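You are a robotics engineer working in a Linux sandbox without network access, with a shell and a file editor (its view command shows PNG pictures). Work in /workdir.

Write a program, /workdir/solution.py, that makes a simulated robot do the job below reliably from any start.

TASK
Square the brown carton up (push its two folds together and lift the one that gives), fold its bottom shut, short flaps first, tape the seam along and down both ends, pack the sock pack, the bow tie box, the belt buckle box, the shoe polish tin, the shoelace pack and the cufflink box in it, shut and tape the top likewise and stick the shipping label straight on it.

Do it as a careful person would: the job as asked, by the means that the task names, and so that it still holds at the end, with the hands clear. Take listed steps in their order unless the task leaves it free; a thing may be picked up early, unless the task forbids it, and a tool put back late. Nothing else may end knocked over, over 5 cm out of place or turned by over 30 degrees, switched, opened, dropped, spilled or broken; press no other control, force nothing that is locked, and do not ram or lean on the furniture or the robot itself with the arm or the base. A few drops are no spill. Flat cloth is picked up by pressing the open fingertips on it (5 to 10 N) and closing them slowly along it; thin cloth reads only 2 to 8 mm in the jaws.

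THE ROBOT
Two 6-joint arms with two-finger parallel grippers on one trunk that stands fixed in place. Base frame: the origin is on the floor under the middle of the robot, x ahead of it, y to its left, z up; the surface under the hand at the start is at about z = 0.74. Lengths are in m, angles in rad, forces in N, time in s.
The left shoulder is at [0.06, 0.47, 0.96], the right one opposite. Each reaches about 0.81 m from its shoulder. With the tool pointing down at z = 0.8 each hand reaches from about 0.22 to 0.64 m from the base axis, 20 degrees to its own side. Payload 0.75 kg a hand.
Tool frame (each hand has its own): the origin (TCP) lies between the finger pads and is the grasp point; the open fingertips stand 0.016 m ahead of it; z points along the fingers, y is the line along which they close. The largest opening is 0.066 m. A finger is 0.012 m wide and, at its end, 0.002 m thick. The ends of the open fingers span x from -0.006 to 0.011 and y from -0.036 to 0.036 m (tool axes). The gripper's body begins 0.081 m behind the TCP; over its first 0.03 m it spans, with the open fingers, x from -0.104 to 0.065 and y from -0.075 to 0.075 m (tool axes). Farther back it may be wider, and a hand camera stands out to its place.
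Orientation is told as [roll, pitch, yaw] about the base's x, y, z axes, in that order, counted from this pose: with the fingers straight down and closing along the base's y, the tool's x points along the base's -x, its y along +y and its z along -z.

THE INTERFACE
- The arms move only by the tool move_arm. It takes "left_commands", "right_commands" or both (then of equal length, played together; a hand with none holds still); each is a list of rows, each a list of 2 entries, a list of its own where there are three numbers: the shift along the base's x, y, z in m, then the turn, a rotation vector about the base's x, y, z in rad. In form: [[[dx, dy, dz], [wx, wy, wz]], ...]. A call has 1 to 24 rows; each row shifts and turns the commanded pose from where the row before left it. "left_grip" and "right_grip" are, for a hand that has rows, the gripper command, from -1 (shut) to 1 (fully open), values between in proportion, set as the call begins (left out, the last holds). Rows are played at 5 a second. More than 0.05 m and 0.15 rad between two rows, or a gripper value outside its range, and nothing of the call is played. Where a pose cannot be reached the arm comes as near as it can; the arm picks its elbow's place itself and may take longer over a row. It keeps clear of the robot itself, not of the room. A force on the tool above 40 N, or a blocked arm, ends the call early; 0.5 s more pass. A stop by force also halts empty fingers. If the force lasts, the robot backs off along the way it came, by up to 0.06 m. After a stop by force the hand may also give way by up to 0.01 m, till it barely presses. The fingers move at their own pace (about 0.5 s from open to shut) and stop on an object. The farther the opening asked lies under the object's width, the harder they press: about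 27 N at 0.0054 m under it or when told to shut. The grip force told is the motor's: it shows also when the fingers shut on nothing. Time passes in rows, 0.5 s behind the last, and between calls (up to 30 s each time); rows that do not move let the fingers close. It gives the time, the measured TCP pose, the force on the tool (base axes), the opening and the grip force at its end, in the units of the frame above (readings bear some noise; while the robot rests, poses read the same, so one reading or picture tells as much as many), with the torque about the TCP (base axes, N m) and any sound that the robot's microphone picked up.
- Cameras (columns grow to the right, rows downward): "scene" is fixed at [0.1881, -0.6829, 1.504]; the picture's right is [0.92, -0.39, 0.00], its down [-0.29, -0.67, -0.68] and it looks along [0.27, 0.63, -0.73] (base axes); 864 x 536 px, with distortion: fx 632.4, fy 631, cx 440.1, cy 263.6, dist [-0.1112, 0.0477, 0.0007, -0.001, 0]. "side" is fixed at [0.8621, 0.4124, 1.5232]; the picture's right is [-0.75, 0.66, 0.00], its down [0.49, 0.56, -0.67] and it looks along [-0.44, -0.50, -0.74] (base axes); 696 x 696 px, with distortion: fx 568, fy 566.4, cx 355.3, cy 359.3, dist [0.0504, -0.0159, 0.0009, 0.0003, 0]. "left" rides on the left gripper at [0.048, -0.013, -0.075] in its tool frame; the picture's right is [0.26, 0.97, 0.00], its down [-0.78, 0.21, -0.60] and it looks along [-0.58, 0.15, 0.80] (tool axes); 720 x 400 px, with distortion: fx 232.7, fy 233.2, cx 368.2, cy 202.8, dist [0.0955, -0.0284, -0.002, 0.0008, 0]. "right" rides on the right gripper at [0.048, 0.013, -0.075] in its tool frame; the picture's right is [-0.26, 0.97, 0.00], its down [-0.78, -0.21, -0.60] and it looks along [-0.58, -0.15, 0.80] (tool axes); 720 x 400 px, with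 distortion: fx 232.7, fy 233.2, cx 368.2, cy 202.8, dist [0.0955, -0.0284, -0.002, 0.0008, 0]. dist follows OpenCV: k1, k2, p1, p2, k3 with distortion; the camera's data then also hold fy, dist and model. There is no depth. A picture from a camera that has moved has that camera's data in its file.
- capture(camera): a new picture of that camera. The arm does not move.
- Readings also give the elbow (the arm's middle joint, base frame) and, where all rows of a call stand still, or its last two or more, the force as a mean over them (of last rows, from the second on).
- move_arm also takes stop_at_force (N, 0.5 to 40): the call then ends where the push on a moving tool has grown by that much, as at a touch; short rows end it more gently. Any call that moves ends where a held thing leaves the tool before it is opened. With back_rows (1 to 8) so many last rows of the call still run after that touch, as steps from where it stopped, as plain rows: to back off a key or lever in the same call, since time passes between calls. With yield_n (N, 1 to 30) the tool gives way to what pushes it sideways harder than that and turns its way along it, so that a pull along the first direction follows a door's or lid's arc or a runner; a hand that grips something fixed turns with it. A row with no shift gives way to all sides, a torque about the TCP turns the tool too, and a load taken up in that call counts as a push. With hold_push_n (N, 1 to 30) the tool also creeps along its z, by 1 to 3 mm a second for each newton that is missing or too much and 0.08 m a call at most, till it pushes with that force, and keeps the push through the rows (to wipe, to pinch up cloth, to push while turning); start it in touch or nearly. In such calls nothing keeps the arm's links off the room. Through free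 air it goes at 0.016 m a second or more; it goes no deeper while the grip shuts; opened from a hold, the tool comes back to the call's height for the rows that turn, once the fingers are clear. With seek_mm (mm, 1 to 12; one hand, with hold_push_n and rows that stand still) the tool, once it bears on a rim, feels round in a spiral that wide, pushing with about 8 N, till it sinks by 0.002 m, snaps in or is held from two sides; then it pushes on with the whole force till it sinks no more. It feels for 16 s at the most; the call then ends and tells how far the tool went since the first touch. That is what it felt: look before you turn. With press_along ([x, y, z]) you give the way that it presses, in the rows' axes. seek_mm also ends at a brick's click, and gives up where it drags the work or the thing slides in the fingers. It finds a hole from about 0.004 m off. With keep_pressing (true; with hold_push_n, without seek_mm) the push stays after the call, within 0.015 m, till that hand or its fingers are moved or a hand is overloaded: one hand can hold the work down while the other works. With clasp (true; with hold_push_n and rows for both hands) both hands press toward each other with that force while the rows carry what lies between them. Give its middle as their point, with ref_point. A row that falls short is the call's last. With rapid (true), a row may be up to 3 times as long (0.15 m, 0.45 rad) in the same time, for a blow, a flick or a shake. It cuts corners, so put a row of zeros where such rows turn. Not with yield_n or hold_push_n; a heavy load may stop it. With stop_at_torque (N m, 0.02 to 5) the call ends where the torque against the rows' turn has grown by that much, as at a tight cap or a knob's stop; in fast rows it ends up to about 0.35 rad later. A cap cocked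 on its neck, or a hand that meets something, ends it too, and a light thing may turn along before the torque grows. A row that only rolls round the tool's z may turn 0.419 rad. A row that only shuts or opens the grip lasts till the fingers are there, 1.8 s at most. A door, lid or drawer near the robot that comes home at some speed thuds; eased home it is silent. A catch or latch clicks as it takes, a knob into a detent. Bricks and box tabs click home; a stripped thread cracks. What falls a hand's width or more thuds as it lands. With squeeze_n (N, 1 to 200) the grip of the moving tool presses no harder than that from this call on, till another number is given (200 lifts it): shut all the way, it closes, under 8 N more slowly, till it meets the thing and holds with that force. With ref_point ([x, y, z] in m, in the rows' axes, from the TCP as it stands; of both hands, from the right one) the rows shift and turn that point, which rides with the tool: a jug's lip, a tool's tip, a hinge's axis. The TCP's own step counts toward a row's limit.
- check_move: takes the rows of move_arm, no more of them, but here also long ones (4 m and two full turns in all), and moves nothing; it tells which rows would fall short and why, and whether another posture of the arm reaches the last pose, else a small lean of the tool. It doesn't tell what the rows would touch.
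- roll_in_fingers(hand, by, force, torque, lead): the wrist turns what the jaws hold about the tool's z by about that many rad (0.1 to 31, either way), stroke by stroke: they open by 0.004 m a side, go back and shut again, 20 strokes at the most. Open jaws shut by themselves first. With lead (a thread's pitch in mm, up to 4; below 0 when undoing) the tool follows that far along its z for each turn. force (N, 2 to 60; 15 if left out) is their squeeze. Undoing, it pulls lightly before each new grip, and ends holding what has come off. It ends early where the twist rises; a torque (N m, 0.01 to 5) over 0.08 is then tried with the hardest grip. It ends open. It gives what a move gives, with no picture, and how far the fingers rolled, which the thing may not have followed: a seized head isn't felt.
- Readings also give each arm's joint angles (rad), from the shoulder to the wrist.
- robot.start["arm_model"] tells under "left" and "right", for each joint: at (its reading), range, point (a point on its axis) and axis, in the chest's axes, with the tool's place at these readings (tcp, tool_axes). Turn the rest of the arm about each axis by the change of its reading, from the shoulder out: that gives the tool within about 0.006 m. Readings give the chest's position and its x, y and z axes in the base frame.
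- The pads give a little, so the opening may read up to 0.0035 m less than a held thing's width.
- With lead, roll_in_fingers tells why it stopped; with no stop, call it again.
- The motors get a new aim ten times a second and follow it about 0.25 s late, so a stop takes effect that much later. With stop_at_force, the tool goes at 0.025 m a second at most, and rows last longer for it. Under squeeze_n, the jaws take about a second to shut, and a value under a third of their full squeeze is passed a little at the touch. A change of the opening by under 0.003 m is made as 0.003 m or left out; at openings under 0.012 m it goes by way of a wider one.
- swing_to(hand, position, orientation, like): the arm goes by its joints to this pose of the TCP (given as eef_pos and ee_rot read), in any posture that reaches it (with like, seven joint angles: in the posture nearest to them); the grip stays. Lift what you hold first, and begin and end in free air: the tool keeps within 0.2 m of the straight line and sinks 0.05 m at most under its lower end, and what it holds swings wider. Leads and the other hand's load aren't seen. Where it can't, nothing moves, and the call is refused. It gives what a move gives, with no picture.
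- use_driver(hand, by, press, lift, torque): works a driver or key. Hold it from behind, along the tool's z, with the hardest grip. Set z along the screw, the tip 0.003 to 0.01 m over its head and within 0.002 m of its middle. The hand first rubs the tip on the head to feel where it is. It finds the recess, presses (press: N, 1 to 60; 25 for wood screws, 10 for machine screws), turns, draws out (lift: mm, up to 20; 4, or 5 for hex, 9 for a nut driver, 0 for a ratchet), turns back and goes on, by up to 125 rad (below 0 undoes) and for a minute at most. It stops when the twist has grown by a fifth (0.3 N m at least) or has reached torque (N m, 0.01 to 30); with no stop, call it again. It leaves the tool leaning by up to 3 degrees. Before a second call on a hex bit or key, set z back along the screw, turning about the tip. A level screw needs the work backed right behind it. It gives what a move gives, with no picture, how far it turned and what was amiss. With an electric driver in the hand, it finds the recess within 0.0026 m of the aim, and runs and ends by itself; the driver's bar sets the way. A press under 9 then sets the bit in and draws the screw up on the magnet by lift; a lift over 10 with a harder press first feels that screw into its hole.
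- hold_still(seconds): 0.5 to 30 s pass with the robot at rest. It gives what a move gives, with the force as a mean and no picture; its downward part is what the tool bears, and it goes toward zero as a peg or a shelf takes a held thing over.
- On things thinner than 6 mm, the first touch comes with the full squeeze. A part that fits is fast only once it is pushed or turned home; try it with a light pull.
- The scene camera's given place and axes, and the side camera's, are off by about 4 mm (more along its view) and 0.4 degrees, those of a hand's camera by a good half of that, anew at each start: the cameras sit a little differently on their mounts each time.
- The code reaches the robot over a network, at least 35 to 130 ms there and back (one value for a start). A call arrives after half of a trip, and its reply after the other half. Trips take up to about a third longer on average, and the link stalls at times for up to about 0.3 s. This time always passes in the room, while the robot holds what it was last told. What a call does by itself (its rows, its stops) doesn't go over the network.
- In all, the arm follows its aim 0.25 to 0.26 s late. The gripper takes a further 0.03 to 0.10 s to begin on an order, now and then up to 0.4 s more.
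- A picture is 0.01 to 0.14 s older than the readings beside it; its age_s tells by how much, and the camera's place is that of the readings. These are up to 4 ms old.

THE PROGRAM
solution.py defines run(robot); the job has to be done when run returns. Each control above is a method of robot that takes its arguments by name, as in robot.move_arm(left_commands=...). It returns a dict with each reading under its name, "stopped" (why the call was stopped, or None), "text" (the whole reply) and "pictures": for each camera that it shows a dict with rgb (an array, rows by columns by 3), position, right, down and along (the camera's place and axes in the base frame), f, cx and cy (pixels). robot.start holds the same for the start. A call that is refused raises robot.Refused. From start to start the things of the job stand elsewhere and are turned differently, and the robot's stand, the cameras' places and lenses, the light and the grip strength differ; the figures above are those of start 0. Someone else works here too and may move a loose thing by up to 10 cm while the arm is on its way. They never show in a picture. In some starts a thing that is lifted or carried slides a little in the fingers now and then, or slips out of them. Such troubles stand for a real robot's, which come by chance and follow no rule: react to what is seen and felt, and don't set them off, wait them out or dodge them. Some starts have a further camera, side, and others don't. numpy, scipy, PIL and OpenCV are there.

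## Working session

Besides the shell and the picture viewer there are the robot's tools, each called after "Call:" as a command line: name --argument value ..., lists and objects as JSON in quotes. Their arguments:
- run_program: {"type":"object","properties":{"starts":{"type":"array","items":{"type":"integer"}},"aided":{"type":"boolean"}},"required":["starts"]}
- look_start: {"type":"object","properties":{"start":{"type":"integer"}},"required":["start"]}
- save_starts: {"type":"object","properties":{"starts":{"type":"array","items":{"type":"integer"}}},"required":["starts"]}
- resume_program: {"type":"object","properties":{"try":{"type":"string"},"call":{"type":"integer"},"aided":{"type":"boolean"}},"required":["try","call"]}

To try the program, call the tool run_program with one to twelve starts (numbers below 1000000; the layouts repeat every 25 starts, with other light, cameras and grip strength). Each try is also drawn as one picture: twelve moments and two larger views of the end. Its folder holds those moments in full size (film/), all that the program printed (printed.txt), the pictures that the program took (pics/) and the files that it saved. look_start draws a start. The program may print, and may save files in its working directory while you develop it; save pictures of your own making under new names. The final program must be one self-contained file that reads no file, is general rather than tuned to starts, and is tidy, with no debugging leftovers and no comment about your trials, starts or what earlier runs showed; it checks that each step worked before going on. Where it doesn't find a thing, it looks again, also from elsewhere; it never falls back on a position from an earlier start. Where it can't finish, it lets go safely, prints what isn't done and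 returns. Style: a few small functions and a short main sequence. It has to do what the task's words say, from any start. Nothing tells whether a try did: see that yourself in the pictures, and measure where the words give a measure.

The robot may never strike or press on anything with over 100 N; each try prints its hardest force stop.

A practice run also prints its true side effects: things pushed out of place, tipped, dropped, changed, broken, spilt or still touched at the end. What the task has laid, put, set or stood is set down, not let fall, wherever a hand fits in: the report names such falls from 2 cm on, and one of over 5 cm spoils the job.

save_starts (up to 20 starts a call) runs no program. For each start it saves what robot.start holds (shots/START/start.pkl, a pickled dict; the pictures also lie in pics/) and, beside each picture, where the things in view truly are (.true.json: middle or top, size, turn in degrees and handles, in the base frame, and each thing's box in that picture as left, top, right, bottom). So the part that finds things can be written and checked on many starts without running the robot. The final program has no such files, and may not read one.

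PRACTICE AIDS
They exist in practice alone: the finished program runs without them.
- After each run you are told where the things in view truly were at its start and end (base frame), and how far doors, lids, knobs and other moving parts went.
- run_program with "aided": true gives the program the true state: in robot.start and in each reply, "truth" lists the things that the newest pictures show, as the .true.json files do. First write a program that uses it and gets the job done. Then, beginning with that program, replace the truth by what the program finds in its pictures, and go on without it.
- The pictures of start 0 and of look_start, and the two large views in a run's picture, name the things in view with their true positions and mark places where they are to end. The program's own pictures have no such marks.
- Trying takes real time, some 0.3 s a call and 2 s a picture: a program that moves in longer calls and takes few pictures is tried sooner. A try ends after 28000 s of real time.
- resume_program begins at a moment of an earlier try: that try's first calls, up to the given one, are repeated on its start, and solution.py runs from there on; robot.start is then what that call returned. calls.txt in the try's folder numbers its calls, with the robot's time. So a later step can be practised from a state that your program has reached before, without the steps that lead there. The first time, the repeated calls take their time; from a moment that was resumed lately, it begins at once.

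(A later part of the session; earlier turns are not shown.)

```bash
cd /workdir; cat dev/gun.py dev/f1.py dev/f2.py dev/vis.py dev/see.py
```

```text
GUN_GRIP=np.array([-0.188,0.034,-0.003]); GUN_HOLD=ry(-rad(37))@DOWN@rz(np.pi); ROLLER=0.011
GUN_BODY=np.array([[0,0,0,.03],[-.103,.059,0,.06],[-.045,.025,0,.035],[-.24,.034,0,.016],[-.285,.034,0,.016]])
class Gun:
    """The tape gun. Its frame lies in the roller: x along the handle to the front, y to the roll's side, z along the roller."""
    def __init__(s,origin,yaw): s.home=np.array(origin),rz(yaw); s.grip=GUN_GRIP; s.hold=GUN_HOLD
    def hand(s,p,G): return p+G@s.grip,G@s.hold
    def seat(s,arm,grip,hold):
        s.grip,s.hold=grip,hold; arm.lever=-grip@hold; arm.load=((np.array([-0.11,0.045,0])-grip)@hold,3.0)
        arm.held=np.column_stack([(GUN_BODY[:,:3]-grip)@hold,GUN_BODY[:,3]])
    def over(s,box,along,height,lean):
        """Hand pose that puts the roller there in the seam's plane, with the handle leant forward by some degrees."""
        return s.hand(*box.at(np.array([0,along,height+BOARD/2]),rx(-rad(lean))@np.column_stack([-Z,-Y,-X])))
def gun_way(arm,gun,heights):
    """Poses that hold the lying gun by its handle, turned by a few degrees if the wrist needs that."""
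    for turn in (0,4,-4,7,-7,10,-10):
        p,M=gun.hand(*gun.home); way=[(p+Z*h,rz(rad(turn))@M) for h in heights]
        try: q=posture(arm,way)
        except Unreachable: continue
        if np.abs(q[:,[3,5]]).max()<2.9: log('## gun turn',turn,q[[0,-1]]); return way,q[0]
    raise Unreachable('the tape gun')
def take_gun(rig,gun,obstacles):
    R=rig.R; gun.grip,gun.hold=GUN_GRIP,GUN_HOLD; way,q=gun_way(R,gun,(0.05,0)); travel(rig,R,q,obstacles,right_grip=0.6); gstate(rig,gun,'above',['right']); rig.go(right=way[1],step=0.01); rig.settle(R)
    rig.play(right=[R.q]*5,right_grip=-1); gun.seat(R,GUN_GRIP,GUN_HOLD); gstate(rig,gun,'gripped',['right','side']); rig.go(right=up(way[1],0.07),step=0.012)
def put_gun(rig,gun,obstacles):
    R=rig.R; gun.seat(R,GUN_GRIP,GUN_HOLD); way,q=gun_way(R,gun,(0.11,0.004,-0.002,0.05)); travel(rig,R,q,obstacles); rig.go(right=way[1],step=0.012)
    R.load=None; rig.go(right=way[2],step=0.01); rig.play(right=[R.q]*5,right_grip=0.6); R.lever=0*Z; R.held=Arm.held; rig.go(right=way[3],step=0.015)
def hold_pose(box,end,height=0):
    """The left hand's pose that holds the long flaps down: astride the seam near its end, or beside the tape."""
    spot,M=([0,0.08,0],tool([0,-1,-1],X)) if end else ([0.045,0,0],attitude(170,-0.45,-0.35))
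    return box.at(*poke(spot+Z*(height+BOARD/2),Z,M))
def hold_down(rig,box,end,obstacles):
    L=rig.L; top=0.075 if end else 0.04; travel(rig,L,[hold_pose(box,end,top),hold_pose(box,end)],obstacles,left_grip=1 if end else -1)
    heights=np.arange(top-0.02,0,-0.015); rig.servo(left=[(hold_pose(box,end,h),-Z*end*np.interp(h,[0,0.04,0.055],[11,7,0])) for h in heights])
    rig.servo(left=[(hold_pose(box,end),-14*Z,Z)]*2); box.long=90
def lay_tape(rig,box,gun,obstacles,resume=False):
    L,R=rig.L,rig.R; u=rz(box.place[2])@Y; wall=LONG/2+BOARD; at=lambda *a:gun.over(box,*a)
    def roll(steps,end):
        return rig.servo(right=steps,left=[(hold_pose(box,end),-14*Z-0.8*u*(u@step[1]),Z) for step in steps])
    if not resume:
        travel(rig,R,[at(-wall-0.03,0.03,-8),at(-wall-0.03,-0.06,-8),at(-wall,ROLLER,-8),at(0,ROLLER,0),at(wall,ROLLER,63),at(wall+0.03,-0.06,63)],obstacles)
        gstate(rig,gun,'ready',['right','side','scene','left'],True); checkpoint(rig,'ready',box=box,gun=gun)
    rig.servo(right=[(at(-wall-d,h,-8),0*Z) for d,h in ((0.03,-0.02),(0.03,-0.058),(0.02,-0.058))]); shut=rig.r['right_width']
    for height in [-0.058]*6+[-0.046,-0.034,-0.022,-0.01,0]:
        pried=rig.r['right_width']-shut; log('## pried',round(pried*1000,1),R.give@u)
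        if height==-0.058 and pried>0.00015: continue
        R.give=R.give+u*np.clip(10*(0.0004-pried),-0.004,0.004); roll([(at(-wall-ROLLER-0.004,height,-8),4*u*(R.give@u>0.002))],True)
    gstate(rig,gun,'wall',['side','scene']); R.bias=np.zeros(6); R.give=R.give-u*0.005
    roll([(at(-wall-0.01,0.01,-8),u),(at(-wall-0.004,0.016,-8),0*Z),(at(-wall+0.004,0.014,-8),0*Z)],True); R.relax()
    roll([(at(s,ROLLER,np.interp(s,[-0.12,0],[-8,0])),-6*Z,Z) for s in np.linspace(-wall+0.006,0.03,9)],True); gstate(rig,gun,'half',['side','scene'])
    L.relax(); rig.go(left=hold_pose(box,True,0.05),step=0.015); travel(rig,L,PARK['left'],obstacles)
    rig.servo(right=[(at(s,ROLLER,np.interp(s,[0.04,0.115],[0,63])),-5*Z,Z) for s in np.linspace(0.045,wall-0.008,6)]); gstate(rig,gun,'top',['side','scene']); checkpoint(rig,'top',box=box,gun=gun)
    hold_down(rig,box,False,obstacles); R.bias=np.zeros(6)
    roll([(at(wall+0.002,ROLLER,63),-3*Z),(at(wall+0.012,0.008,63),0*Z),(at(wall+0.017,-0.004,63),0*Z)],False); R.bias=np.zeros(6)
    roll([(at(wall+ROLLER,h,63),-6*u,u) for h in (-0.004,-0.006,-0.018,-0.031,-0.044,-0.058)],False); gstate(rig,gun,'down',['side','scene'])
    R.relax(); L.push=-14*Z; p,M=at(wall+0.04,-0.055,63); rig.go(left=L.true(),right=(p,M),step=0.012); rig.go(right=(p+rz(box.place[2])@[-0.11,0.01,0.02],M),step=0.015)
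    L.relax(); rig.go(left=hold_pose(box,False,0.05),step=0.015); gstate(rig,gun,'cut',['side','scene','left'])
def gstate(rig,gun,tag,cams=('scene','side'),use=False):
    snap(rig,tag,cams); g=NOW.get('blue tape gun'); p,Rm=rig.at(rig.R)
    if g:
        h=Rm.T@(np.array(g['handles'][0])-p); c=Rm.T@(np.array(g['centre'])-p); d=GUN_HOLD@(c-h); a=np.arctan2(-d[2],d[0]); hold=ry(-a)@GUN_HOLD
        grip=(np.array([-.238,.034,0])-hold@h+np.array([-.144,.051,0])-hold@c)/2; log('  ## @@',tag,'pivot',round(deg(a),1),'grip',np.round(grip,3),'yaw',round(deg(np.arctan2(d[1],np.hypot(d[0],d[2]))-np.arctan2(.017,.094)),1))
        if use: gun.seat(rig.R,grip,hold)
def run(robot):
    rig,d=restore(robot,'033','stand'); box=Carton([.396,-.081,0],True); L,R=rig.L,rig.R
    set_up(rig,box); true_place(rig,box,'spread'); fold_short(rig,box); true_place(rig,box,'short')
    fold_long(rig,box); true_place(rig,box,'open'); checkpoint(rig,'open',box=box.__dict__)
    M=tool([0,-1,-1],X); hold=lambda h:box.at(*poke(np.array([0,0.08,h+BOARD/2]),Z,M))
    travel(rig,R,PARK['right'],box.boxes()); travel(rig,L,[hold(0.08),hold(0)],box.boxes(),left_grip=1); L.push=-12*Z; rig.go(left=hold(0),step=0.01); box.long=90; true_place(rig,box,'hold')
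    take_gun(rig,(np.array([0.587,-0.481,0.769]),rad(5)),box.boxes()); gstate(rig,'lifted')
    way=[roller(box,-0.14,0.03,-8),roller(box,-0.15,-0.06,-8),roller(box,-0.12,0.011,-8),roller(box,0,0.011,0),roller(box,0.12,0.011,63),roller(box,0.15,-0.06,63)]
    travel(rig,R,way,box.boxes()); rig.settle(R); gstate(rig,'ready',['side','scene','left']); checkpoint(rig,'ready',box=box.__dict__)
def run(robot):
    rig,d=restore(robot,'052','ready'); box=d['box']; L,R=rig.L,rig.R; gun=d['gun']
    lay_tape(rig,box,gun,box.boxes(),True); travel(rig,L,PARK['left'],box.boxes()); put_gun(rig,gun,box.boxes()); travel(rig,R,PARK['right'],box.boxes()); true_place(rig,box,'done'); checkpoint(rig,'taped',box=box,gun=gun)
    for a,s in ((L,1),(R,-1)):
        for far in (0.3,0.27,0.24,0.21):
            try: travel(rig,a,[view_pose(a.name,box.at(np.array([0,s*.12,-.02]))[0],box.at(np.array([-0.1*(s<0),s*far,0.13]))[0],0)],box.boxes()); break
            except Unreachable: pass
        rig.shoot(a.name); travel(rig,a,PARK[a.name],box.boxes())
from scipy.optimize import least_squares
from scipy.ndimage import map_coordinates
TABLE=0.74; BOARD=0.0035; LONG=0.24; SHORT=0.17; TALL=0.106; FLAP=0.085
def carton_boxes(p,R,angle,bottom=(0,0,0,0),top=(0,0,0,0)):
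    """frame: x bottom->top, y along the long side, z from front wall to back wall; origin middle of front wall's inner face.
    walls order: front,left,back,right"""
    d=SHORT*np.array([0,-np.cos(angle),np.sin(angle)]); A=np.array([0,-LONG/2,0]); c=[A,-A,-A+d,A+d]; X=np.array([1.,0,0]); out=[]
    for i in range(4):
        a,b=c[i],c[(i+1)%4]; L=np.linalg.norm(b-a); e=(b-a)/L; n=np.cross(X,e); m=(a+b)/2-n*BOARD/2; hh=TALL/2-(i%2)*0.004
        out.append((m,np.column_stack([X,e,n]),np.array([hh,L/2,BOARD/2])))
        for s,f in ((-1,bottom[i]),(1,top[i])):
            u=s*X*np.cos(f)+n*np.sin(f)
            out.append((m+s*hh*X+u*FLAP/2,np.column_stack([u,e,np.cross(u,e)]),np.array([FLAP/2,L/2-0.002-0.001*(i%2),BOARD/2])))
    return [(p+R@m,R@M,h) for m,M,h in out]
def hits(o,d,boxes):
    best=np.full(len(d),np.inf); face=np.full(len(d),-1)
    for k,(m,M,h) in enumerate(boxes):
        a=(o-m)@M; b=d@M; b[b==0]=1e-12; t1=(-np.sign(b)*h-a)/b; t2=(np.sign(b)*h-a)/b
        t=t1.max(1); ok=(t<t2.min(1))&(t>0)&(t<best); best[ok]=t[ok]; face[ok]=3*k+t1.argmax(1)[ok]
    return best,face
def edge_samples(boxes,step=0.008):
    ids=[];loc=[];tan=[]
    for k,(m,M,h) in enumerate(boxes):
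        for a in range(3):
            n=int(2*h[a]/step)
            if n<2: continue
            for s1 in (-1,1):
                for s2 in (-1,1):
                    P=np.zeros((n,3)); P[:,a]=((np.arange(n)+.5)/n*2-1)*h[a]; P[:,(a+1)%3]=s1*h[(a+1)%3]; P[:,(a+2)%3]=s2*h[(a+2)%3]
                    ids+= [k]*n; loc.append(P); tan.append(np.tile(np.eye(3)[a],(n,1)))
    return np.array(ids),np.vstack(loc),np.vstack(tan)
def place(boxes,ids,loc):
    m=np.array([b[0] for b in boxes]); M=np.array([b[1] for b in boxes]); return m[ids]+np.einsum('nij,nj->ni',M[ids],loc)
def outline(c,boxes,hide=()):
    ids,loc,tan=edge_samples(boxes); P=place(boxes,ids,loc); o=np.array(c['position']); X=(P-o)@caxes(c)
    H,W=c['rgb'].shape[:2]; k=(X[:,2]>0.02)&(np.abs(X[:,0])<X[:,2]*W*0.55/c['f'])&(np.abs(X[:,1])<X[:,2]*H*0.55/c['f'])
    ids,loc,tan,P=ids[k],loc[k],tan[k],P[k]
    if not len(ids): return ids,loc,np.zeros((0,2)),np.zeros((0,2))
    uv=project(c,P); t=project(c,place(boxes,ids,loc+tan*0.001))-uv; n=t[:,::-1]*[1,-1]/np.maximum(np.linalg.norm(t,axis=1),1e-9)[:,None]
    a=hits(o,rays(c,uv+0.3*n),boxes)[1]>=0; b=hits(o,rays(c,uv-0.3*n),boxes)[1]>=0
    n[a]*=-1; k=(a!=b)&(hits(o,rays(c,uv+4*n),boxes)[1]<0)&(uv>3).all(1)&(uv<[W-4,H-4]).all(1)
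    if len(hide): k&=hits(o,P-o,hide)[0]>1
    return ids[k],loc[k],uv[k],n[k]
def balance(c):
    im=cv2.GaussianBlur(c['rgb'].astype(np.float32),(0,0),0.7)+2; s=im[::4,::4].reshape(-1,3); L=np.log(s); g=s[:,1]
    k=(np.abs(L[:,0]-L[:,2]-0.08)<0.25)&(np.abs(L[:,0]+L[:,2]-2*L[:,1])<0.16)&(g>70); k&=g>np.percentile(g[k],60) if k.sum()>100 else k
    return im/(np.median(s[k],0) if k.sum()>50 else np.array([150,146,137.]))
def ramp(x,a,b): return np.clip((x-a)/(b-a),0,1)
def card_map(c):
    im=balance(c); L=np.log(im); warm=L[...,0]-L[...,2]; green=L[...,1]-0.6*L[...,0]-0.4*L[...,2]; v=im.max(2)
    card=ramp(warm,0.1,0.4)*ramp(np.abs(green),0.22,0.14)*ramp(warm,1.0,0.85)
    dark=((v<0.42)&(card<0.6))|(v<0.16); blind=cv2.dilate(cv2.morphologyEx(dark.astype(np.uint8),cv2.MORPH_OPEN,np.ones((7,7))),np.ones((5,5)))
    return np.maximum(card,ramp(v,0.55,0.25)),blind
def find_edges(maps,uv,n,reach,k=4):
    S,blind=maps; t=np.arange(-reach-k,reach+k+1); xy=uv[:,None]+t[None,:,None]*n[:,None]; co=[xy[...,1],xy[...,0]]
    s=map_coordinates(S,co,order=1,mode='nearest'); b=map_coordinates(blind,co,order=0,cval=1)
    cs=np.cumsum(np.pad(s,((0,0),(1,0))),1); cb=np.cumsum(np.pad(b.astype(float),((0,0),(1,0))),1); i=np.arange(k,len(t)-k)
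    r=((cs[:,i]-cs[:,i-k])-(cs[:,i+k+1]-cs[:,i+1]))/k; r[cb[:,i+k+1]-cb[:,i-k]>0]=0
    j=(r-0.25*np.abs(t[i])/reach).argmax(1); a=np.arange(len(uv)); ok=r[a,j]>0.5
    w=np.maximum(s[:,:-1]-s[:,1:],0)*(np.abs(t[:-1]+.5-t[i][j][:,None])<2.6); at=(w*(t[:-1]+.5)).sum(1)/np.maximum(w.sum(1),1e-6)
    return ok&(w.sum(1)>0.3),uv+at[:,None]*n
def moved(c,M,d,about):
    A=M@caxes(c); return dict(c,position=about+M@(np.array(c['position'])-about)+d,right=A[:,0],down=A[:,1],along=A[:,2])
def fit(x,sigma,model,views,reaches=(25,14,7,4,3),mean=None):
    """views: (maps, camera(x))"""
    mean=x.copy() if mean is None else mean
    for reach in reaches:
        boxes=model(x); M=[]; tot=0
        for maps,cam in views:
            ids,loc,uv,n=outline(cam(x),boxes)
            if not len(ids): continue
            ok,at=find_edges(maps,uv,n,reach); M.append((cam,ids[ok],loc[ok],at[ok],n[ok])); tot+=(map_coordinates(maps[1],uv.T[::-1],order=0)==0).sum()
        def res(x):
            boxes=model(x); r=np.concatenate([((project(cam(x),place(boxes,ids,loc))-at)*n).sum(1) for cam,ids,loc,at,n in M]); s=max(reach/4,0.8)
            return r,s
        def cost(x):
            r,s=res(x); return np.concatenate([np.sign(r)*np.sqrt(np.log1p((r/s)**2))*0.5,(x-mean)/sigma])
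        sol=least_squares(cost,x,x_scale=sigma,max_nfev=12); x=sol.x
    r=res(x)[0]; return x,(np.abs(r)<1.5).sum()/max(tot,1),len(r),np.sqrt(np.diag(np.linalg.inv(sol.jac.T@sol.jac)))
def draw(c,boxes,im=None,col=(0,255,0)):
    im=c['rgb'][:,:,::-1].copy() if im is None else im
    ids,loc,tan=edge_samples(boxes,0.003); P=place(boxes,ids,loc); o=np.array(c['position']); X=(P-o)@caxes(c)
    k=(hits(o,P-o,boxes)[0]>0.995)&(X[:,2]>0.02)&(np.abs(X[:,0])<1.8*X[:,2])&(np.abs(X[:,1])<1.2*X[:,2])
    for u in project(c,P[k]).round().astype(int):
        if 0<=u[0]<im.shape[1] and 0<=u[1]<im.shape[0]: im[u[1],u[0]]=col
    return im
from scipy.optimize import minimize
def cuboid(middle,half,M=np.eye(3)): return middle+CORNERS*half@M.T
def drum(middle,radius,half): return np.array([[radius*np.cos(a),radius*np.sin(a),z] for a in np.arange(20)*np.pi/10 for z in (-half,half)])+middle
def hsv(c):
    if 'hsv' not in c: c['hsv']=cv2.cvtColor(balance(c).astype(np.float32),cv2.COLOR_RGB2HSV)
    return c['hsv']
def likeness(c,paint):
    """How much each pixel speaks for (up to 1) or against (down to -1) a paint; the dark robot says nothing."""
    if paint not in c:
        h,s,v=hsv(c).transpose(2,0,1); hue,spread,pale,deep=paint
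        like=ramp(np.abs((h-hue+180)%360-180),spread+5,spread)*ramp(s,pale-0.06,pale+0.06)*ramp(s,deep+0.06,deep-0.06)*ramp(v,0.08,0.16)
        c[paint]=(like-(1-like)*(1-(v<0.42)*ramp(s,0.35,0.25))).astype(np.float32)
    return c[paint]
def cover(c,paint,solids):
    """Sum of the likeness over the picture of some convex solids, and the area of that picture."""
    W=likeness(c,paint); hulls=[]
    for P in solids:
        X=(P-c['position'])@c['axes']
        if X[:,2].min()>0.02 and (np.abs(X[:,:2])/X[:,2:]).min(0).max()<1.8: hulls.append(np.clip(project(c,P),-2000,2000))
    if not hulls: return 0,0
    lo=np.maximum(np.vstack(hulls).min(0).astype(int)-1,0); hi=np.maximum(np.vstack(hulls).max(0).astype(int)+3,0); W=W[lo[1]:hi[1],lo[0]:hi[0]]
    if not W.size: return 0,0
    mask=np.zeros(W.shape,np.uint8)
    for uv in hulls: cv2.fillConvexPoly(mask,cv2.convexHull(((uv-lo)*16).astype(np.int32)),255,cv2.LINE_AA,4)
    return (W*mask).sum()/255,mask.sum()/255
def agreement(views,parts):
    sums=np.array([cover(c,*part) for c in views for part in parts]).sum(0); return sums[0],sums[0]/max(sums[1],1)
def match(views,model,guesses,steps,keep=3):
    """The parameters near the best guesses at which the model's painted solids fit the views best, and how well."""
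    cost=lambda x:-agreement(views,model(x))[0]; guesses=sorted(map(np.array,guesses),key=cost)[:keep]
    found=[minimize(cost,x,method='Nelder-Mead',options=dict(initial_simplex=np.vstack([x,x+np.diag(steps)]),xatol=0.03*min(steps),fatol=2,maxfev=80*len(x))) for x in guesses]
    if not found: return None,-1
    x=min(found,key=lambda r:r.fun).x; return x,agreement(views,model(x))[1]
def blobs(c,paint,height,least,most=1):
    """Where the patches of a paint with an area between least and most lie, if they are that high above the table."""
    n,_,stats,middles=cv2.connectedComponentsWithStats(cv2.morphologyEx((likeness(c,paint)>0).astype(np.uint8),cv2.MORPH_CLOSE,np.ones((3,3))))
    if n<2: return []
    P=onplane(c,middles[1:],TABLE+height); depth=(P-c['position'])@c['axes'][:,2]; area=stats[1:,4]*(depth/c['f'])**2
    return list(P[(depth>0)&(area>least)&(area<most)&(P[:,0]>0.2)&(P[:,0]<0.8)&(np.abs(P[:,1])<0.75),:2])
BLUE=(212,8,0.3,1.1); ORANGE=(33,7,0.53,1.1); CARD=(32,9,0.2,0.55)
ROLL=np.array([-0.103,0.059,0])
GUN_PARTS=[(BLUE,[drum(ROLL+[0,0,0.024],0.037,0.001),cuboid([-0.23,0.034,0],[0.065,0.011,0.016])]),(ORANGE,[drum(ROLL,0.0535,0.024)])]
def placed(parts,p,M): return [(paint,[p+P@M.T for P in solids]) for paint,solids in parts]
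def find_gun(views):
    lying=lambda x:(np.array([x[0],x[1],TABLE+0.029])-rz(x[2])@ROLL,rz(x[2]))
    hubs=[p for c in views for p in blobs(c,BLUE,0.053,0.001,0.008)]
    x,score=match(views,lambda x:placed(GUN_PARTS,*lying(x)),[(*p,a) for p in hubs for a in np.arange(0,6.2,0.2)],[0.006,0.006,0.06])
    return (lying(x)[0],x[2],score) if x is not None else None
def sketch(c,parts):
    im=c['rgb'][:,:,::-1].copy()
    for _,solids in parts:
        for P in solids: cv2.polylines(im,[cv2.convexHull((project(c,P)*16).astype(np.int32))],True,(0,255,0),1,cv2.LINE_AA,4)
    return im
```

```bash
cd /workdir; cat dev/e5.py dev/e10.py dev/e13.py dev/cl.py dev/dry.py; cat dev/lg dev/ls dev/pv.py
```

```text
def tip(P,R,y=0): return (np.array(P,float)-R@[0.002,y,0.016],R)
def run(robot):
    rig,d=restore(robot,'006','cal'); L,R=rig.L,rig.R; f=d['flat']; C=rz(f[2]); o=np.array([f[0],f[1],TABLE]); W=lambda x,y,z:o+C@[x,y,z]; n0=np.array([0,0,1.5,0,1,0]); rad=np.radians
    Lp=lambda t,y=0.123,z=0.0:tip(W(0,y,z),C@rx(-rad(t))@DOWN)
    Rp=lambda t,y,z:tip(W(0,-0.29+y,z),C@rx(rad(t))@DOWN,-0.033)
    up=lambda P,z:(P[0]+[0,0,z],P[1])
    arc=lambda th,t=8:Rp(t,0.17*(1-np.cos(rad(th))),0.17*np.sin(rad(th))+0.001-0.004*min(th/60,1))
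    rig.play(left=L.sweep(L.solve(up(Lp(25,0.13),0.08),n0)),right=R.sweep(R.solve(up(Rp(5,-0.012,0),0.08),n0)),left_grip=-1,right_grip=1)
    rig.go(left=Lp(27,0.132,0.006),right=Rp(8,-0.012,0.009)); rig.settle(L,R,tol=0.001)
    rig.go(left=Lp(27,0.123,-0.001),right=Rp(8,0,0.007),step=0.005); L.way[:]=0
    for F,th in [(10,2),(22,2),(22,5),(22,10),(16,20),(10,35),(6,50),(4,65)]:
        y,z=0.17*(1-np.cos(rad(th))),0.17*np.sin(rad(th)); u=C@unit([0,0.41-y,-z]); R.push=F*u; L.push=-F*u*[1,1,0]*0.9+[0,0,-1]
        ok=rig.go(left=[Lp(27,0.123,-0.001)]*3,right=arc(th),step=0.01)
    snap(rig,F,['side']); R.push=np.array([0,3,-3.]); L.push=np.array([0,-3,0]); rig.go(left=Lp(27,0.123,-0.001),right=arc(74),step=0.01); snap(rig,74,['side'])
    R.push=np.array([0,2,-5.]); L.push=np.zeros(3); rig.go(left=Lp(27,0.123,0.001),right=arc(78),step=0.01); rig.go(left=Lp(30,0.17,0.1)); snap(rig,'left off',['side'])
    rig.go(right=[arc(84),arc(90)],step=0.01); snap(rig,90,['side']); checkpoint(rig,'90')
    c=NOW['brown carton']['centre']; H=np.array([c[0]-0.049,c[1]+0.1235,0.83])
    def F(f,r=0.05,off=0):
        f=rad(f); hd=np.interp(f,[0,2.2],[-0.5,0.2]); return tip(H+[-r*np.cos(f)-off*np.sin(f),-r*np.sin(f)+off*np.cos(f),0],rz(hd)@ry(-1.45)@DOWN)
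    rig.play(left=L.sweep(L.solve(up(F(0,off=0.05),0.07),np.array([0.8,0.3,2.4,0,-0.7,0]))))
    rig.go(left=F(0,off=0.02))
    for top in (45,90,110,130):
        rig.go(left=[F(f) for f in np.arange(0,top+1,5.0)[::-3][::-1]],step=0.02); snap(rig,f'fold {top}',['side'])
        rig.go(left=[F(f,off=0.005) for f in np.arange(0,top+1,5.0)[::-3]],step=0.02); snap(rig,'free',['side'])
    rig.call('hold_still',seconds=20); snap(rig,'later',['side','left'])
    checkpoint(rig,'flap')
def run(robot):
    rig,d=restore(robot,'014','90'); L,R=rig.L,rig.R; L.grip=-1; f=[0.4299,-0.0363,-0.0056]; C=rz(f[2]); o=np.array([f[0],f[1],TABLE]); W=lambda x,y,z:o+C@[x,y,z]
    Rp=lambda t,y,z:tip(W(0,-0.29+y,z),C@rx(rad(t))@DOWN,-0.033)
    arc=lambda th,t=8:Rp(t,0.17*(1-np.cos(rad(th))),0.17*np.sin(rad(th))+0.001-0.004*min(th/60,1))
    box=[block([.29,-.16,.74],[.57,.09,.92])]
    rig.go(left=up(L.true(),0.1)); travel(rig,L,PARK['left'],box+clutter()); state('park')
    R.push=np.array([0,2,-5.]); rig.go(right=[arc(a,t) for a,t in((100,8),(110,10),(120,13),(130,16),(135,18))],step=0.01); snap(rig,135,['side','scene'])
    rig.call('hold_still',seconds=20); snap(rig,'held',['side'])
    rig.go(right=[arc(a,t) for a,t in((130,16),(120,13),(110,10),(100,8),(90,8))],step=0.01); snap(rig,90,['side'])
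    R.push=np.zeros(3); rig.go(right=arc(90)); rig.go(right=(arc(90)[0]+[0,-0.04,0.05],arc(90)[1]),step=0.01); snap(rig,'free',['side'])
    rig.call('hold_still',seconds=20); snap(rig,'later'); checkpoint(rig,'tube')
def run(robot):
    rig,d=restore(robot,'027','tube'); L,R=rig.L,rig.R; p=np.array([0.428,-0.047,0.8285]); K=rz(rad(2)); obs=clutter()+[hull(p,K)]
    goal=np.array([0.40,-0.09,0.878]); way=[]
    for f in np.linspace(0,1,19):
        a=f*np.pi/2; c=p+(goal-p)*f; c[2]=TABLE+0.0885*np.cos(a)+0.138*np.sin(a)+0.012*min(f*10,(1-f)*10,1); way.append((c,rz(rad(2)*(1-f))@ry(a),rad(20)*np.sin(a)**2*min(1,(1-f)*9)))
    def H(w,back=0,yaw=rad(25),flip=-1):
        c,K,e=w; F=K@ry(e); M=F@tool([np.cos(yaw),np.sin(yaw),0],np.array([0,0,flip*1.]))
        return c+K@[-0.053,0,0.0868]+F@[-0.05,-0.01,0]-M[:,2]*back,M
    travel(rig,R,[H(way[0],0.1)]+[H(w) for w in way],obs,right_grip=-0.2)
    rig.go(right=H(way[0]),step=0.015); rig.settle(R); rig.play(right=[R.q]*4,right_grip=-1); snap(rig,'pinch')
    for part in (way[1:5],way[5:11],way[11:17],way[17:]):
        rig.go(right=[H(w) for w in part],step=0.015); snap(rig,'way')
    rig.play(right=[R.q]*4,right_grip=0); rig.go(right=H(way[-1],0.1)); snap(rig,'free'); checkpoint(rig,'stand')
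def hull(p,K,x=0.138): return (p,K,np.array([x,0.124,0.089]))
def clasp_pose(p,K,side,tau,at=(0,0.02),gap=0):
    """side +1: the wall at +y of the carton's frame K"""
    z=np.array([np.sin(tau),-side*np.cos(tau),0]); x=np.array([np.cos(tau),side*np.sin(tau),0]); M=K@np.column_stack([x,np.cross(z,x),z])
    return tip(p+K@[at[0],side*(0.1235+gap+0.006*abs(np.sin(tau))),at[1]],M)
def glide(frames,step=0.02,turn=0.08):
    out=[frames[0]]
    for a,b in zip(frames,frames[1:]):
        d=b[0]-a[0]; t=logr(b[1]@a[1].T); n=int(max(np.linalg.norm(d)/step,np.linalg.norm(t)/turn))+1
        out+=[(a[0]+d*k/n,rv(t*k/n)@a[1]) for k in range(1,n+1)]
    return out
TIPS=np.array([[x,y,0.016] for x in (-0.004,0.007) for y in (-0.002,0.002)])
def poke(P,n,M):
    """Pose in which the shut fingertips, turned as M, touch the point P of a face with the outward normal n."""
    c=M@[0.0015,0,0.016]; return P-c-n*((TIPS@M.T-c)@n).min(),M
def prod(p,K,side,u,roll,gap=0,down=rad(28),fwd=rad(15)):
    n=side*K[:,1]; f=np.cross(K[:,1],[0,0,1.]); z=unit(-n+np.tan(fwd)*f-np.tan(down)*np.array([0,0,1.]))
    return poke(p+K@[u,0,0]+n*(0.1235+gap),n,tool(z,np.cross([0,0,1.],z))@rz(-side*roll/np.dot(z,-n)))
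#!/usr/bin/env python3
"""dry run of solution.py with an ideal robot (catches reach errors). usage: dry.py [start]"""
import os,sys,pickle,numpy as np
os.makedirs('/tmp/dry',exist_ok=True); os.chdir('/tmp/dry'); G={'__name__':'x'}; exec(open('/workdir/solution.py').read(),G)
st=pickle.load(open(f'/workdir/shots/{sys.argv[1] if len(sys.argv)>1 else 24}/start.pkl','rb'))
def call(s,name,**kw):
    r=dict(st,stopped=None)
    for h,a in s.arms.items(): a.grip=kw.get(h+'_grip',a.grip)
    for h,a in s.arms.items():
        p,R=G['fk'](h,a.q); r[h+'_eef_pos']=p; r[h+'_ee_rot']=G['Rot'].from_matrix(R@G['DOWN'].T).as_euler('xyz'); r[h+'_joint angles']=np.insert(a.q,2,0)
    s.r=r; G['true_place']=lambda *a:0; G['NOW'].update(G['TRUTH']); return r
G['Rig'].call=call
G['true_place']=G['gstate']=lambda *a:0
class R: start=st
G['run'](R()); print('dry ok')
#!/bin/bash
d=$(ls -d /workdir/runs/* | sort -V | tail -1); [ -n "$2" ] && d=$(ls -d /workdir/runs/$2* | head -1)
grep -v capture $d/log.txt | grep -E "${1:-.}" | sed 's/  */ /g; s/, /,/g' | cut -c1-${W:-210}; tail -5 $d/printed.txt
#!/bin/bash
W=400 /workdir/dev/lg "${1:-.}" $2 | sed 's/ rot .*//; s/inside \[[^]]*\]//; s/at \[[^]]*\]//; s/| top . . . . //; s/| gun None//' | awk '/^[0-9]+ [lr] /{printf "%s; ",$0; n=1; next}{if(n)print ""; n=0; print}' | sed 's/  */ /g; s/\[ /[/g; s/ \]/]/g; s/ err /e/g; s/ felt /f/g'
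import numpy as np
# pv.py [run|0] pattern n cols [w]: last n matching pics
import cv2,glob,numpy as np,sys,re
a=sys.argv; run=sorted(glob.glob('/workdir/runs/'+('' if a[1]=='0' else a[1])+'*'))[-1]; fs=[f for f in sorted(glob.glob(run+'/pics/*.png')) if re.search(a[2],f.split('/')[-1])][-int(a[3]):]; cols=int(a[4]); W=int(a[5]) if len(a)>5 else 480
exec(open('/workdir/dev/cam.py').read()); out=[]
for f in fs:
    c=loadpic(f); im=(255*(c['rgb'][:,:,::-1]/255.)**0.7).astype(np.uint8)
    if 'scene' in f or 'side' in f:
        P=np.array([float(v) for v in a[6].split(',')]) if len(a)>6 else np.array([.385,-.07,.9,.27]); u=project(c,P[:3])[0]; r=P[3]*c['f']/np.linalg.norm(P[:3]-c['position'])
        im=cv2.resize(cv2.getRectSubPix(im,(int(2*r),int(1.5*r)),tuple(map(float,u))),(W,W*3//4),interpolation=cv2.INTER_CUBIC)
    else: im=cv2.resize(im[:,93:627],(W,W*3//4),interpolation=cv2.INTER_AREA)
    cv2.putText(im,f.split('/')[-1][:-4],(3,12),0,.4,(0,255,255),1); out.append(im)
while len(out)%cols: out.append(out[0]*0)
cv2.imwrite('/workdir/v/m.png',np.vstack([np.hstack(out[i:i+cols]) for i in range(0,len(out),cols)]))
```

```bash
cd /workdir; ls runs | tail -5; cat runs/052*/printed.txt | tail; dev/ls . 052 | sed -n 1,400p | awk 'NR>=0' | tail -60 | cut -c1-420
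```

```text
049_start24
050_start24
051_start24
052_start24
053_start24
 ## 204 above ([0.338,-0.141,0.879],-33.0,90) | wall . 90 | bot 90.5 97.1 90.5 . | gun ([0.439,-0.443,0.769],5.0,0,[[0.347,-0.468,0.769]])
 ## @@ above pivot -0.2 grip [-0.191 0.036 0.045] yaw -4.2
205 re[-1 0 2]f[5.2 0.5 -10.8]; 206 re[1 -2 1]f[1.3 1.7 -3.8]; 
 ## 208 gripped ([0.338,-0.141,0.879],-33.0,90) | wall . 90 | bot 90.5 97.1 90.5 . | gun ([0.439,-0.441,0.769],7.0,0,[[0.348,-0.47,0.769]])
 ## @@ gripped pivot 0.3 grip [-0.188 0.032 -0.002] yaw -1.1
209 re[-1 0 0]f[3.6 0.6 -8.2]; 210 re[-3 5 2]f[353.7 119.5 -44.6]; 211 re[-9 18 -45]f[-31. -21.3 -65.]; 212 re[-3 -1 1]f[2.4 0.6 -1.]; 213 re[-5 2 2]f[1.7 0.4 -0.9]; 
 ## 217 ready ([0.338,-0.141,0.879],-33.0,90) | wall . 90 | bot 90.5 97.1 90.5 . | gun ([0.571,-0.18,1.099],109.0,96,[[0.561,-0.185,1.194]])
 ## @@ ready pivot 5.9 grip [-0.191 0.037 0.001] yaw 1.5
CHECKPOINT ready 217
218 re[-4 -1 1]f[0.3 0.3 1.4]; 219 re[-1 1 0]f[1.7 0.8 -0.1]; 220 re[1 -1 -4]f[-2.1 -1.5 1.]; 
 ## 221 near ([0.338,-0.141,0.879],-33.0,90) | wall . 90 | bot 90.5 97.1 90.5 . | gun ([0.564,-0.187,1.007],148.0,90,[[0.56,-0.184,1.102]])
 ## @@ near pivot 5.7 grip [-0.191 0.036 -0.001] yaw 1.0
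222 le[1 1 0]f[-7.8 16.3 -10.5]; 222 re[-2 1 -1]f[-1.7 1.6 1.]; 223 le[0 0 0]f[-1. 6.1 -11.]; 223 re[-4 4 -1]f[-5.5 1.6 4.2]; 224 le[0 0 0]f[-0.6 5.3 -9.5]; 224 re[-3 4 0]f[-4.3 2.5 1.2]; 
 !! ['heard: rip']
225 le[0 -1 0]f[0.4 3.8 -10.6]; 225 re[-4 2 -1]f[-5.9 1.2 4.2]; 226 le[0 -1 0]f[1.1 2.7 -10.6]; 226 re[-3 2 -1]f[-7.6 -0. 3.9]; 227 le[0 -1 0]f[2. 1.4 -10.8]; 227 re[-1 1 -2]f[-6.5 1.2 3.1]; 
 !! ['heard: rip']
 ## 228 wall ([0.337,-0.143,0.879],-33.0,90) | wall . 90 | bot 90.5 97.1 90.5 . | gun ([0.543,-0.17,1.065],117.0,90,[[0.529,-0.161,1.158]])
 ## @@ wall pivot 5.9 grip [-0.191 0.038 -0.] yaw 7.9
229 le[0 -1 0]f[2.4 0.4 -10.9]; 229 re[0 -1 -4]f[-8. 0.2 2.4]; 230 le[0 -1 0]f[2.9 -1.4 -12.9]; 230 re[-1 -3 -2]f[-4.1 2.2 -0.8]; 231 le[0 -1 0]f[-3.4 8.5 -14.1]; 231 re[-1 -1 0]f[-1.1 1.9 -3.3]; 
 !! ['heard: rip']
232 le[0 -1 0]f[-7.7 14.4 -14.9]; 232 re[8 -8 -1]f[-4.8 -0.5 -3.4]; 233 le[0 0 0]f[-8.3 15.4 -11.8]; 233 re[12 -16 4]f[-7.6 2.4 -2.2]; 234 le[1 1 0]f[-6.9 12.3 -10.7]; 234 re[-15 15 -2]f[-1.8 -2. -3.1]; 
 !! ['heard: snap,rip']
235 le[1 1 0]f[-5.9 10.2 -9.7]; 235 re[-3 2 -1]f[-2.8 -2.2 -3.9]; 236 le[1 1 0]f[-6.4 10.7 -8.8]; 236 re[-3 0 0]f[-2.3 -2. -4.9]; 
 !! ['heard: rip']
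237 le[1 1 0]f[-4.4 6.9 -12.1]; 237 re[1 -1 0]f[-4.4 -3.9 -5.9]; 
 !! ['heard: rip']
238 le[1 1 0]f[-4.7 7.2 -12.1]; 238 re[-2 1 0]f[-2.6 -2.5 -5.5]; 239 le[1 1 0]f[-5. 7.5 -13.5]; 239 re[-1 0 0]f[0.8 2. -8.1]; 
 !! ['heard: rip']
 ## 242 half ([0.338,-0.142,0.879],-33.0,90) | wall . 90 | bot 90.6 97 90.6 . | gun ([0.389,-0.071,1.086],-132.0,89,[[0.375,-0.061,1.18]])
 ## @@ half pivot 5.7 grip [-0.193 0.035 -0.] yaw 0.2
243 le[0 1 1]f[-0.4 0.7 2.6]; 244 le[0 2 2]f[-2.3 3. -1.2]; 245 le[-2 0 -3]f[-10.9 -0.9 3.7]; 246 re[0 1 -1]f[-1.6 -1.4 -6.1]; 247 re[0 0 -1]f[-1.5 -1.3 -7.7]; 
 !! ['heard: rip']
248 re[-1 1 -2]f[0.6 1.6 -8.3]; 
 !! ['heard: rip']
249 re[1 -2 -2]f[-2.2 -2.8 -6.3]; 250 re[-3 -1 -3]f[0.7 0.5 -7.9]; 
 !! ['heard: rip']
251 re[-3 1 -13]f[-0.2 -2.1 -2.]; 
 ## 254 top ([0.339,-0.14,0.879],-33.0,90) | wall . 90 | bot . 97 . . | gun ([0.185,0.066,1.037],-34.0,89,[[0.109,0.116,1.065]])
 ## @@ top pivot 5.5 grip [-0.193 0.031 0.004] yaw 0.4
CHECKPOINT top 254
255 le[-4 -1 -4]f[-6.9 -0.3 4.1]; 256 le[49 116 35]f[16.2 -52.9 -18.9]; 257 le[-2 1 3]f[7.5 -10.3 -2.9]; 258 le[-3 1 1]f[1.7 -1.8 -1.8]; 259 le[-1 0 1]f[3.9 -5. -2.2]; 260 le[-3 -4 -1]f[-0.4 2.9 -15.6]; 261 le[-3 -4 0]f[2.2 0.3 -17.3]; 262 le[-3 -3 0]f[1.2 1.8 -17.9]; 262 re[6 -2 -14]f[1.2 1. 0.4]; 263 le[-3 -3 0]f[-0.6 4. -18.6]; 263 re[10 -2 -2]f[1.4 1.4 1.7]; 264 le[-2 -2 0]f[-1.2 4.7 -18.5]; 264 re[12 -2 5]f[0.3 
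 ## 272 down ([0.338,-0.141,0.879],-33.0,90) | wall . 90 | bot 90.5 97 90.6 95.5 | gun ([0.186,0.064,0.971],-33.0,90,[[0.11,0.114,0.998]])
 ## @@ down pivot 5.4 grip [-0.193 0.031 0.004] yaw 0.1
273 le[-1 0 0]f[1.6 5. -16.2]; 273 re[-3 -1 2]f[0.8 -0.1 -0.2]; 274 re[0 -5 -1]f[1.2 1.5 -0.5]; 
 !! ['heard: snap']
275 le[-1 3 -4]f[-2.5 3.3 2.2]; 
 ## 279 cut ([0.339,-0.136,0.879],-33.0,90) | wall . 90 | bot 90.5 97 90.6 95.6 | gun ([0.098,-0.012,1.013],-34.0,89,[[0.022,0.039,1.04]])
 ## @@ cut pivot 5.1 grip [-0.194 0.031 0.005] yaw 0.0
280 le[63 -76 5]f[-34.9 43.7 9.7]; 281 le[-4 1 -2]f[-4.4 -1.2 2.3]; 
## gun turn 4 [[-0.0165 0.0234 2.6817 2.7165 0.3182 0.2133]
 [-0.0202 0.3816 2.6702 2.8937 0.653 0.0112]]
282 re[-1 -2 -1]f[0.9 1.4 -1.1]; 283 re[-3 -3 -1]f[0.1 1.3 0.6]; 284 re[-4 -2 -2]f[10.6 7.5 0.7]; 285 re[-4 -3 -3]f[-153. -46.9 74.5]; 286 re[-4 0 -2]f[105.7 54.6 -109.8]; 
 ## 288 home ([0.339,-0.136,0.879],-33.0,90) | wall . . | bot . . . . | top 0.2 . . . | gun ([0.433,-0.435,0.83],9.0,12,[[0.345,-0.466,0.849]])
 ## @@ home pivot 17.0 grip [-0.192 0.031 -0.003] yaw 0.1
## gun turn 4 [[-0.0783 0.4417 2.7432 2.8586 0.9791 -0.0245]
 [-0.0764 0.2654 2.7673 2.8322 0.8312 0.0216]]
289 re[2 -1 0]f[-6.6 -0.2 3.7]; 290 re[1 -2 1]f[-0.3 0.4 2.9]; 291 re[1 -2 2]f[4.3 0.9 -1.5]; 292 re[0 1 2]f[6.8 0.2 -8.8]; 293 re[5 92 -48]f[-98.4 -53.4 -139.5]; 294 re[-5 0 1]f[3.5 0.1 -1.5]; 
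 ## 296 done ([0.339,-0.136,0.879],-33.0,90) | wall . . | bot . . . . | gun ([0.439,-0.444,0.769],9.0,0,[[0.349,-0.475,0.769]])
 ## place [0.386 -0.063] 57.0 was [0.385 -0.068] 57.0
CHECKPOINT taped 296
```

```bash
cd /workdir; ls runs/052*/ runs/052*/pics | tail -50; python3 dev/pv.py 052 'side|scene' 8 4 420
```

```text
247_right.json
247_right.png
248_side.json
248_side.png
255_right.json
255_right.png
256_side.json
256_side.png
257_scene.json
257_scene.png
258_left.json
258_left.png
262_side.json
262_side.png
269_side.json
269_side.png
282_right.json
282_right.png
283_side.json
283_side.png
284_scene.json
284_scene.png
294_right.json
294_right.png
295_side.json
295_side.png
296_scene.json
296_scene.png
313_right.json
313_right.png
314_side.json
314_side.png
315_scene.json
315_scene.png
319_right.json
319_right.png
320_side.json
320_side.png
321_scene.json
321_scene.png
322_left.json
322_left.png
330_right.json
330_right.png
331_side.json
331_side.png
339_scene.json
339_scene.png
340_side.json
340_side.png
```

View /workdir/v/m.png

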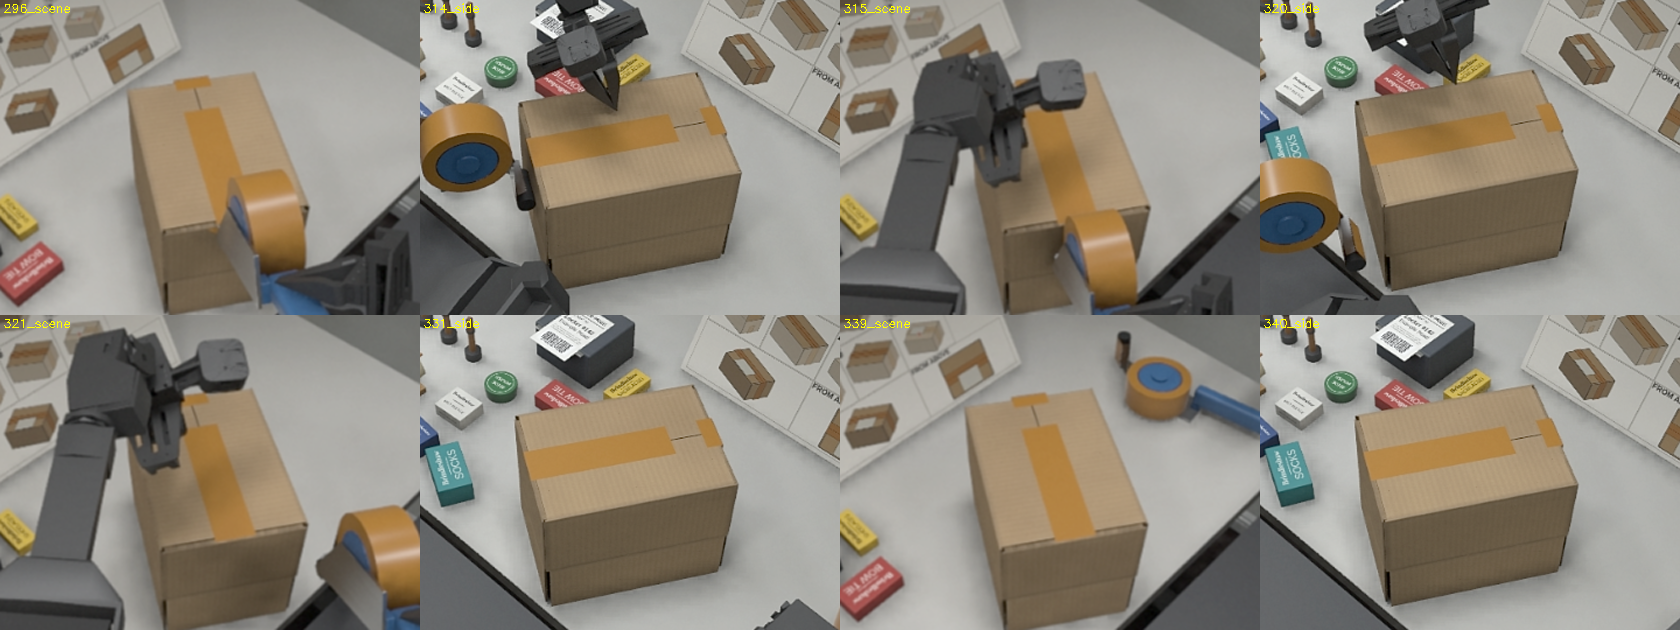

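```bash
cd /workdir; python3 - <<'E'
import cv2,numpy as np
fs=['runs/052_start24/pics/255_right.png','runs/052_start24/pics/258_left.png','runs/052_start24/pics/256_side.png','runs/052_start24/pics/257_scene.png']
ims=[cv2.imread(f) for f in fs]
ims=[cv2.resize(i,(int(i.shape[1]*400/i.shape[0]),400)) for i in ims]
W=1440
r1=np.hstack(ims[:2]); r2=np.hstack(ims[2:]); r2=np.pad(r2,((0,0),(0,W-r2.shape[1]),(0,0)))
cv2.imwrite('v/m.png',(255*(np.vstack([r1,r2])/255.)**0.7).astype(np.uint8))
E
```

```text
(no output)
```

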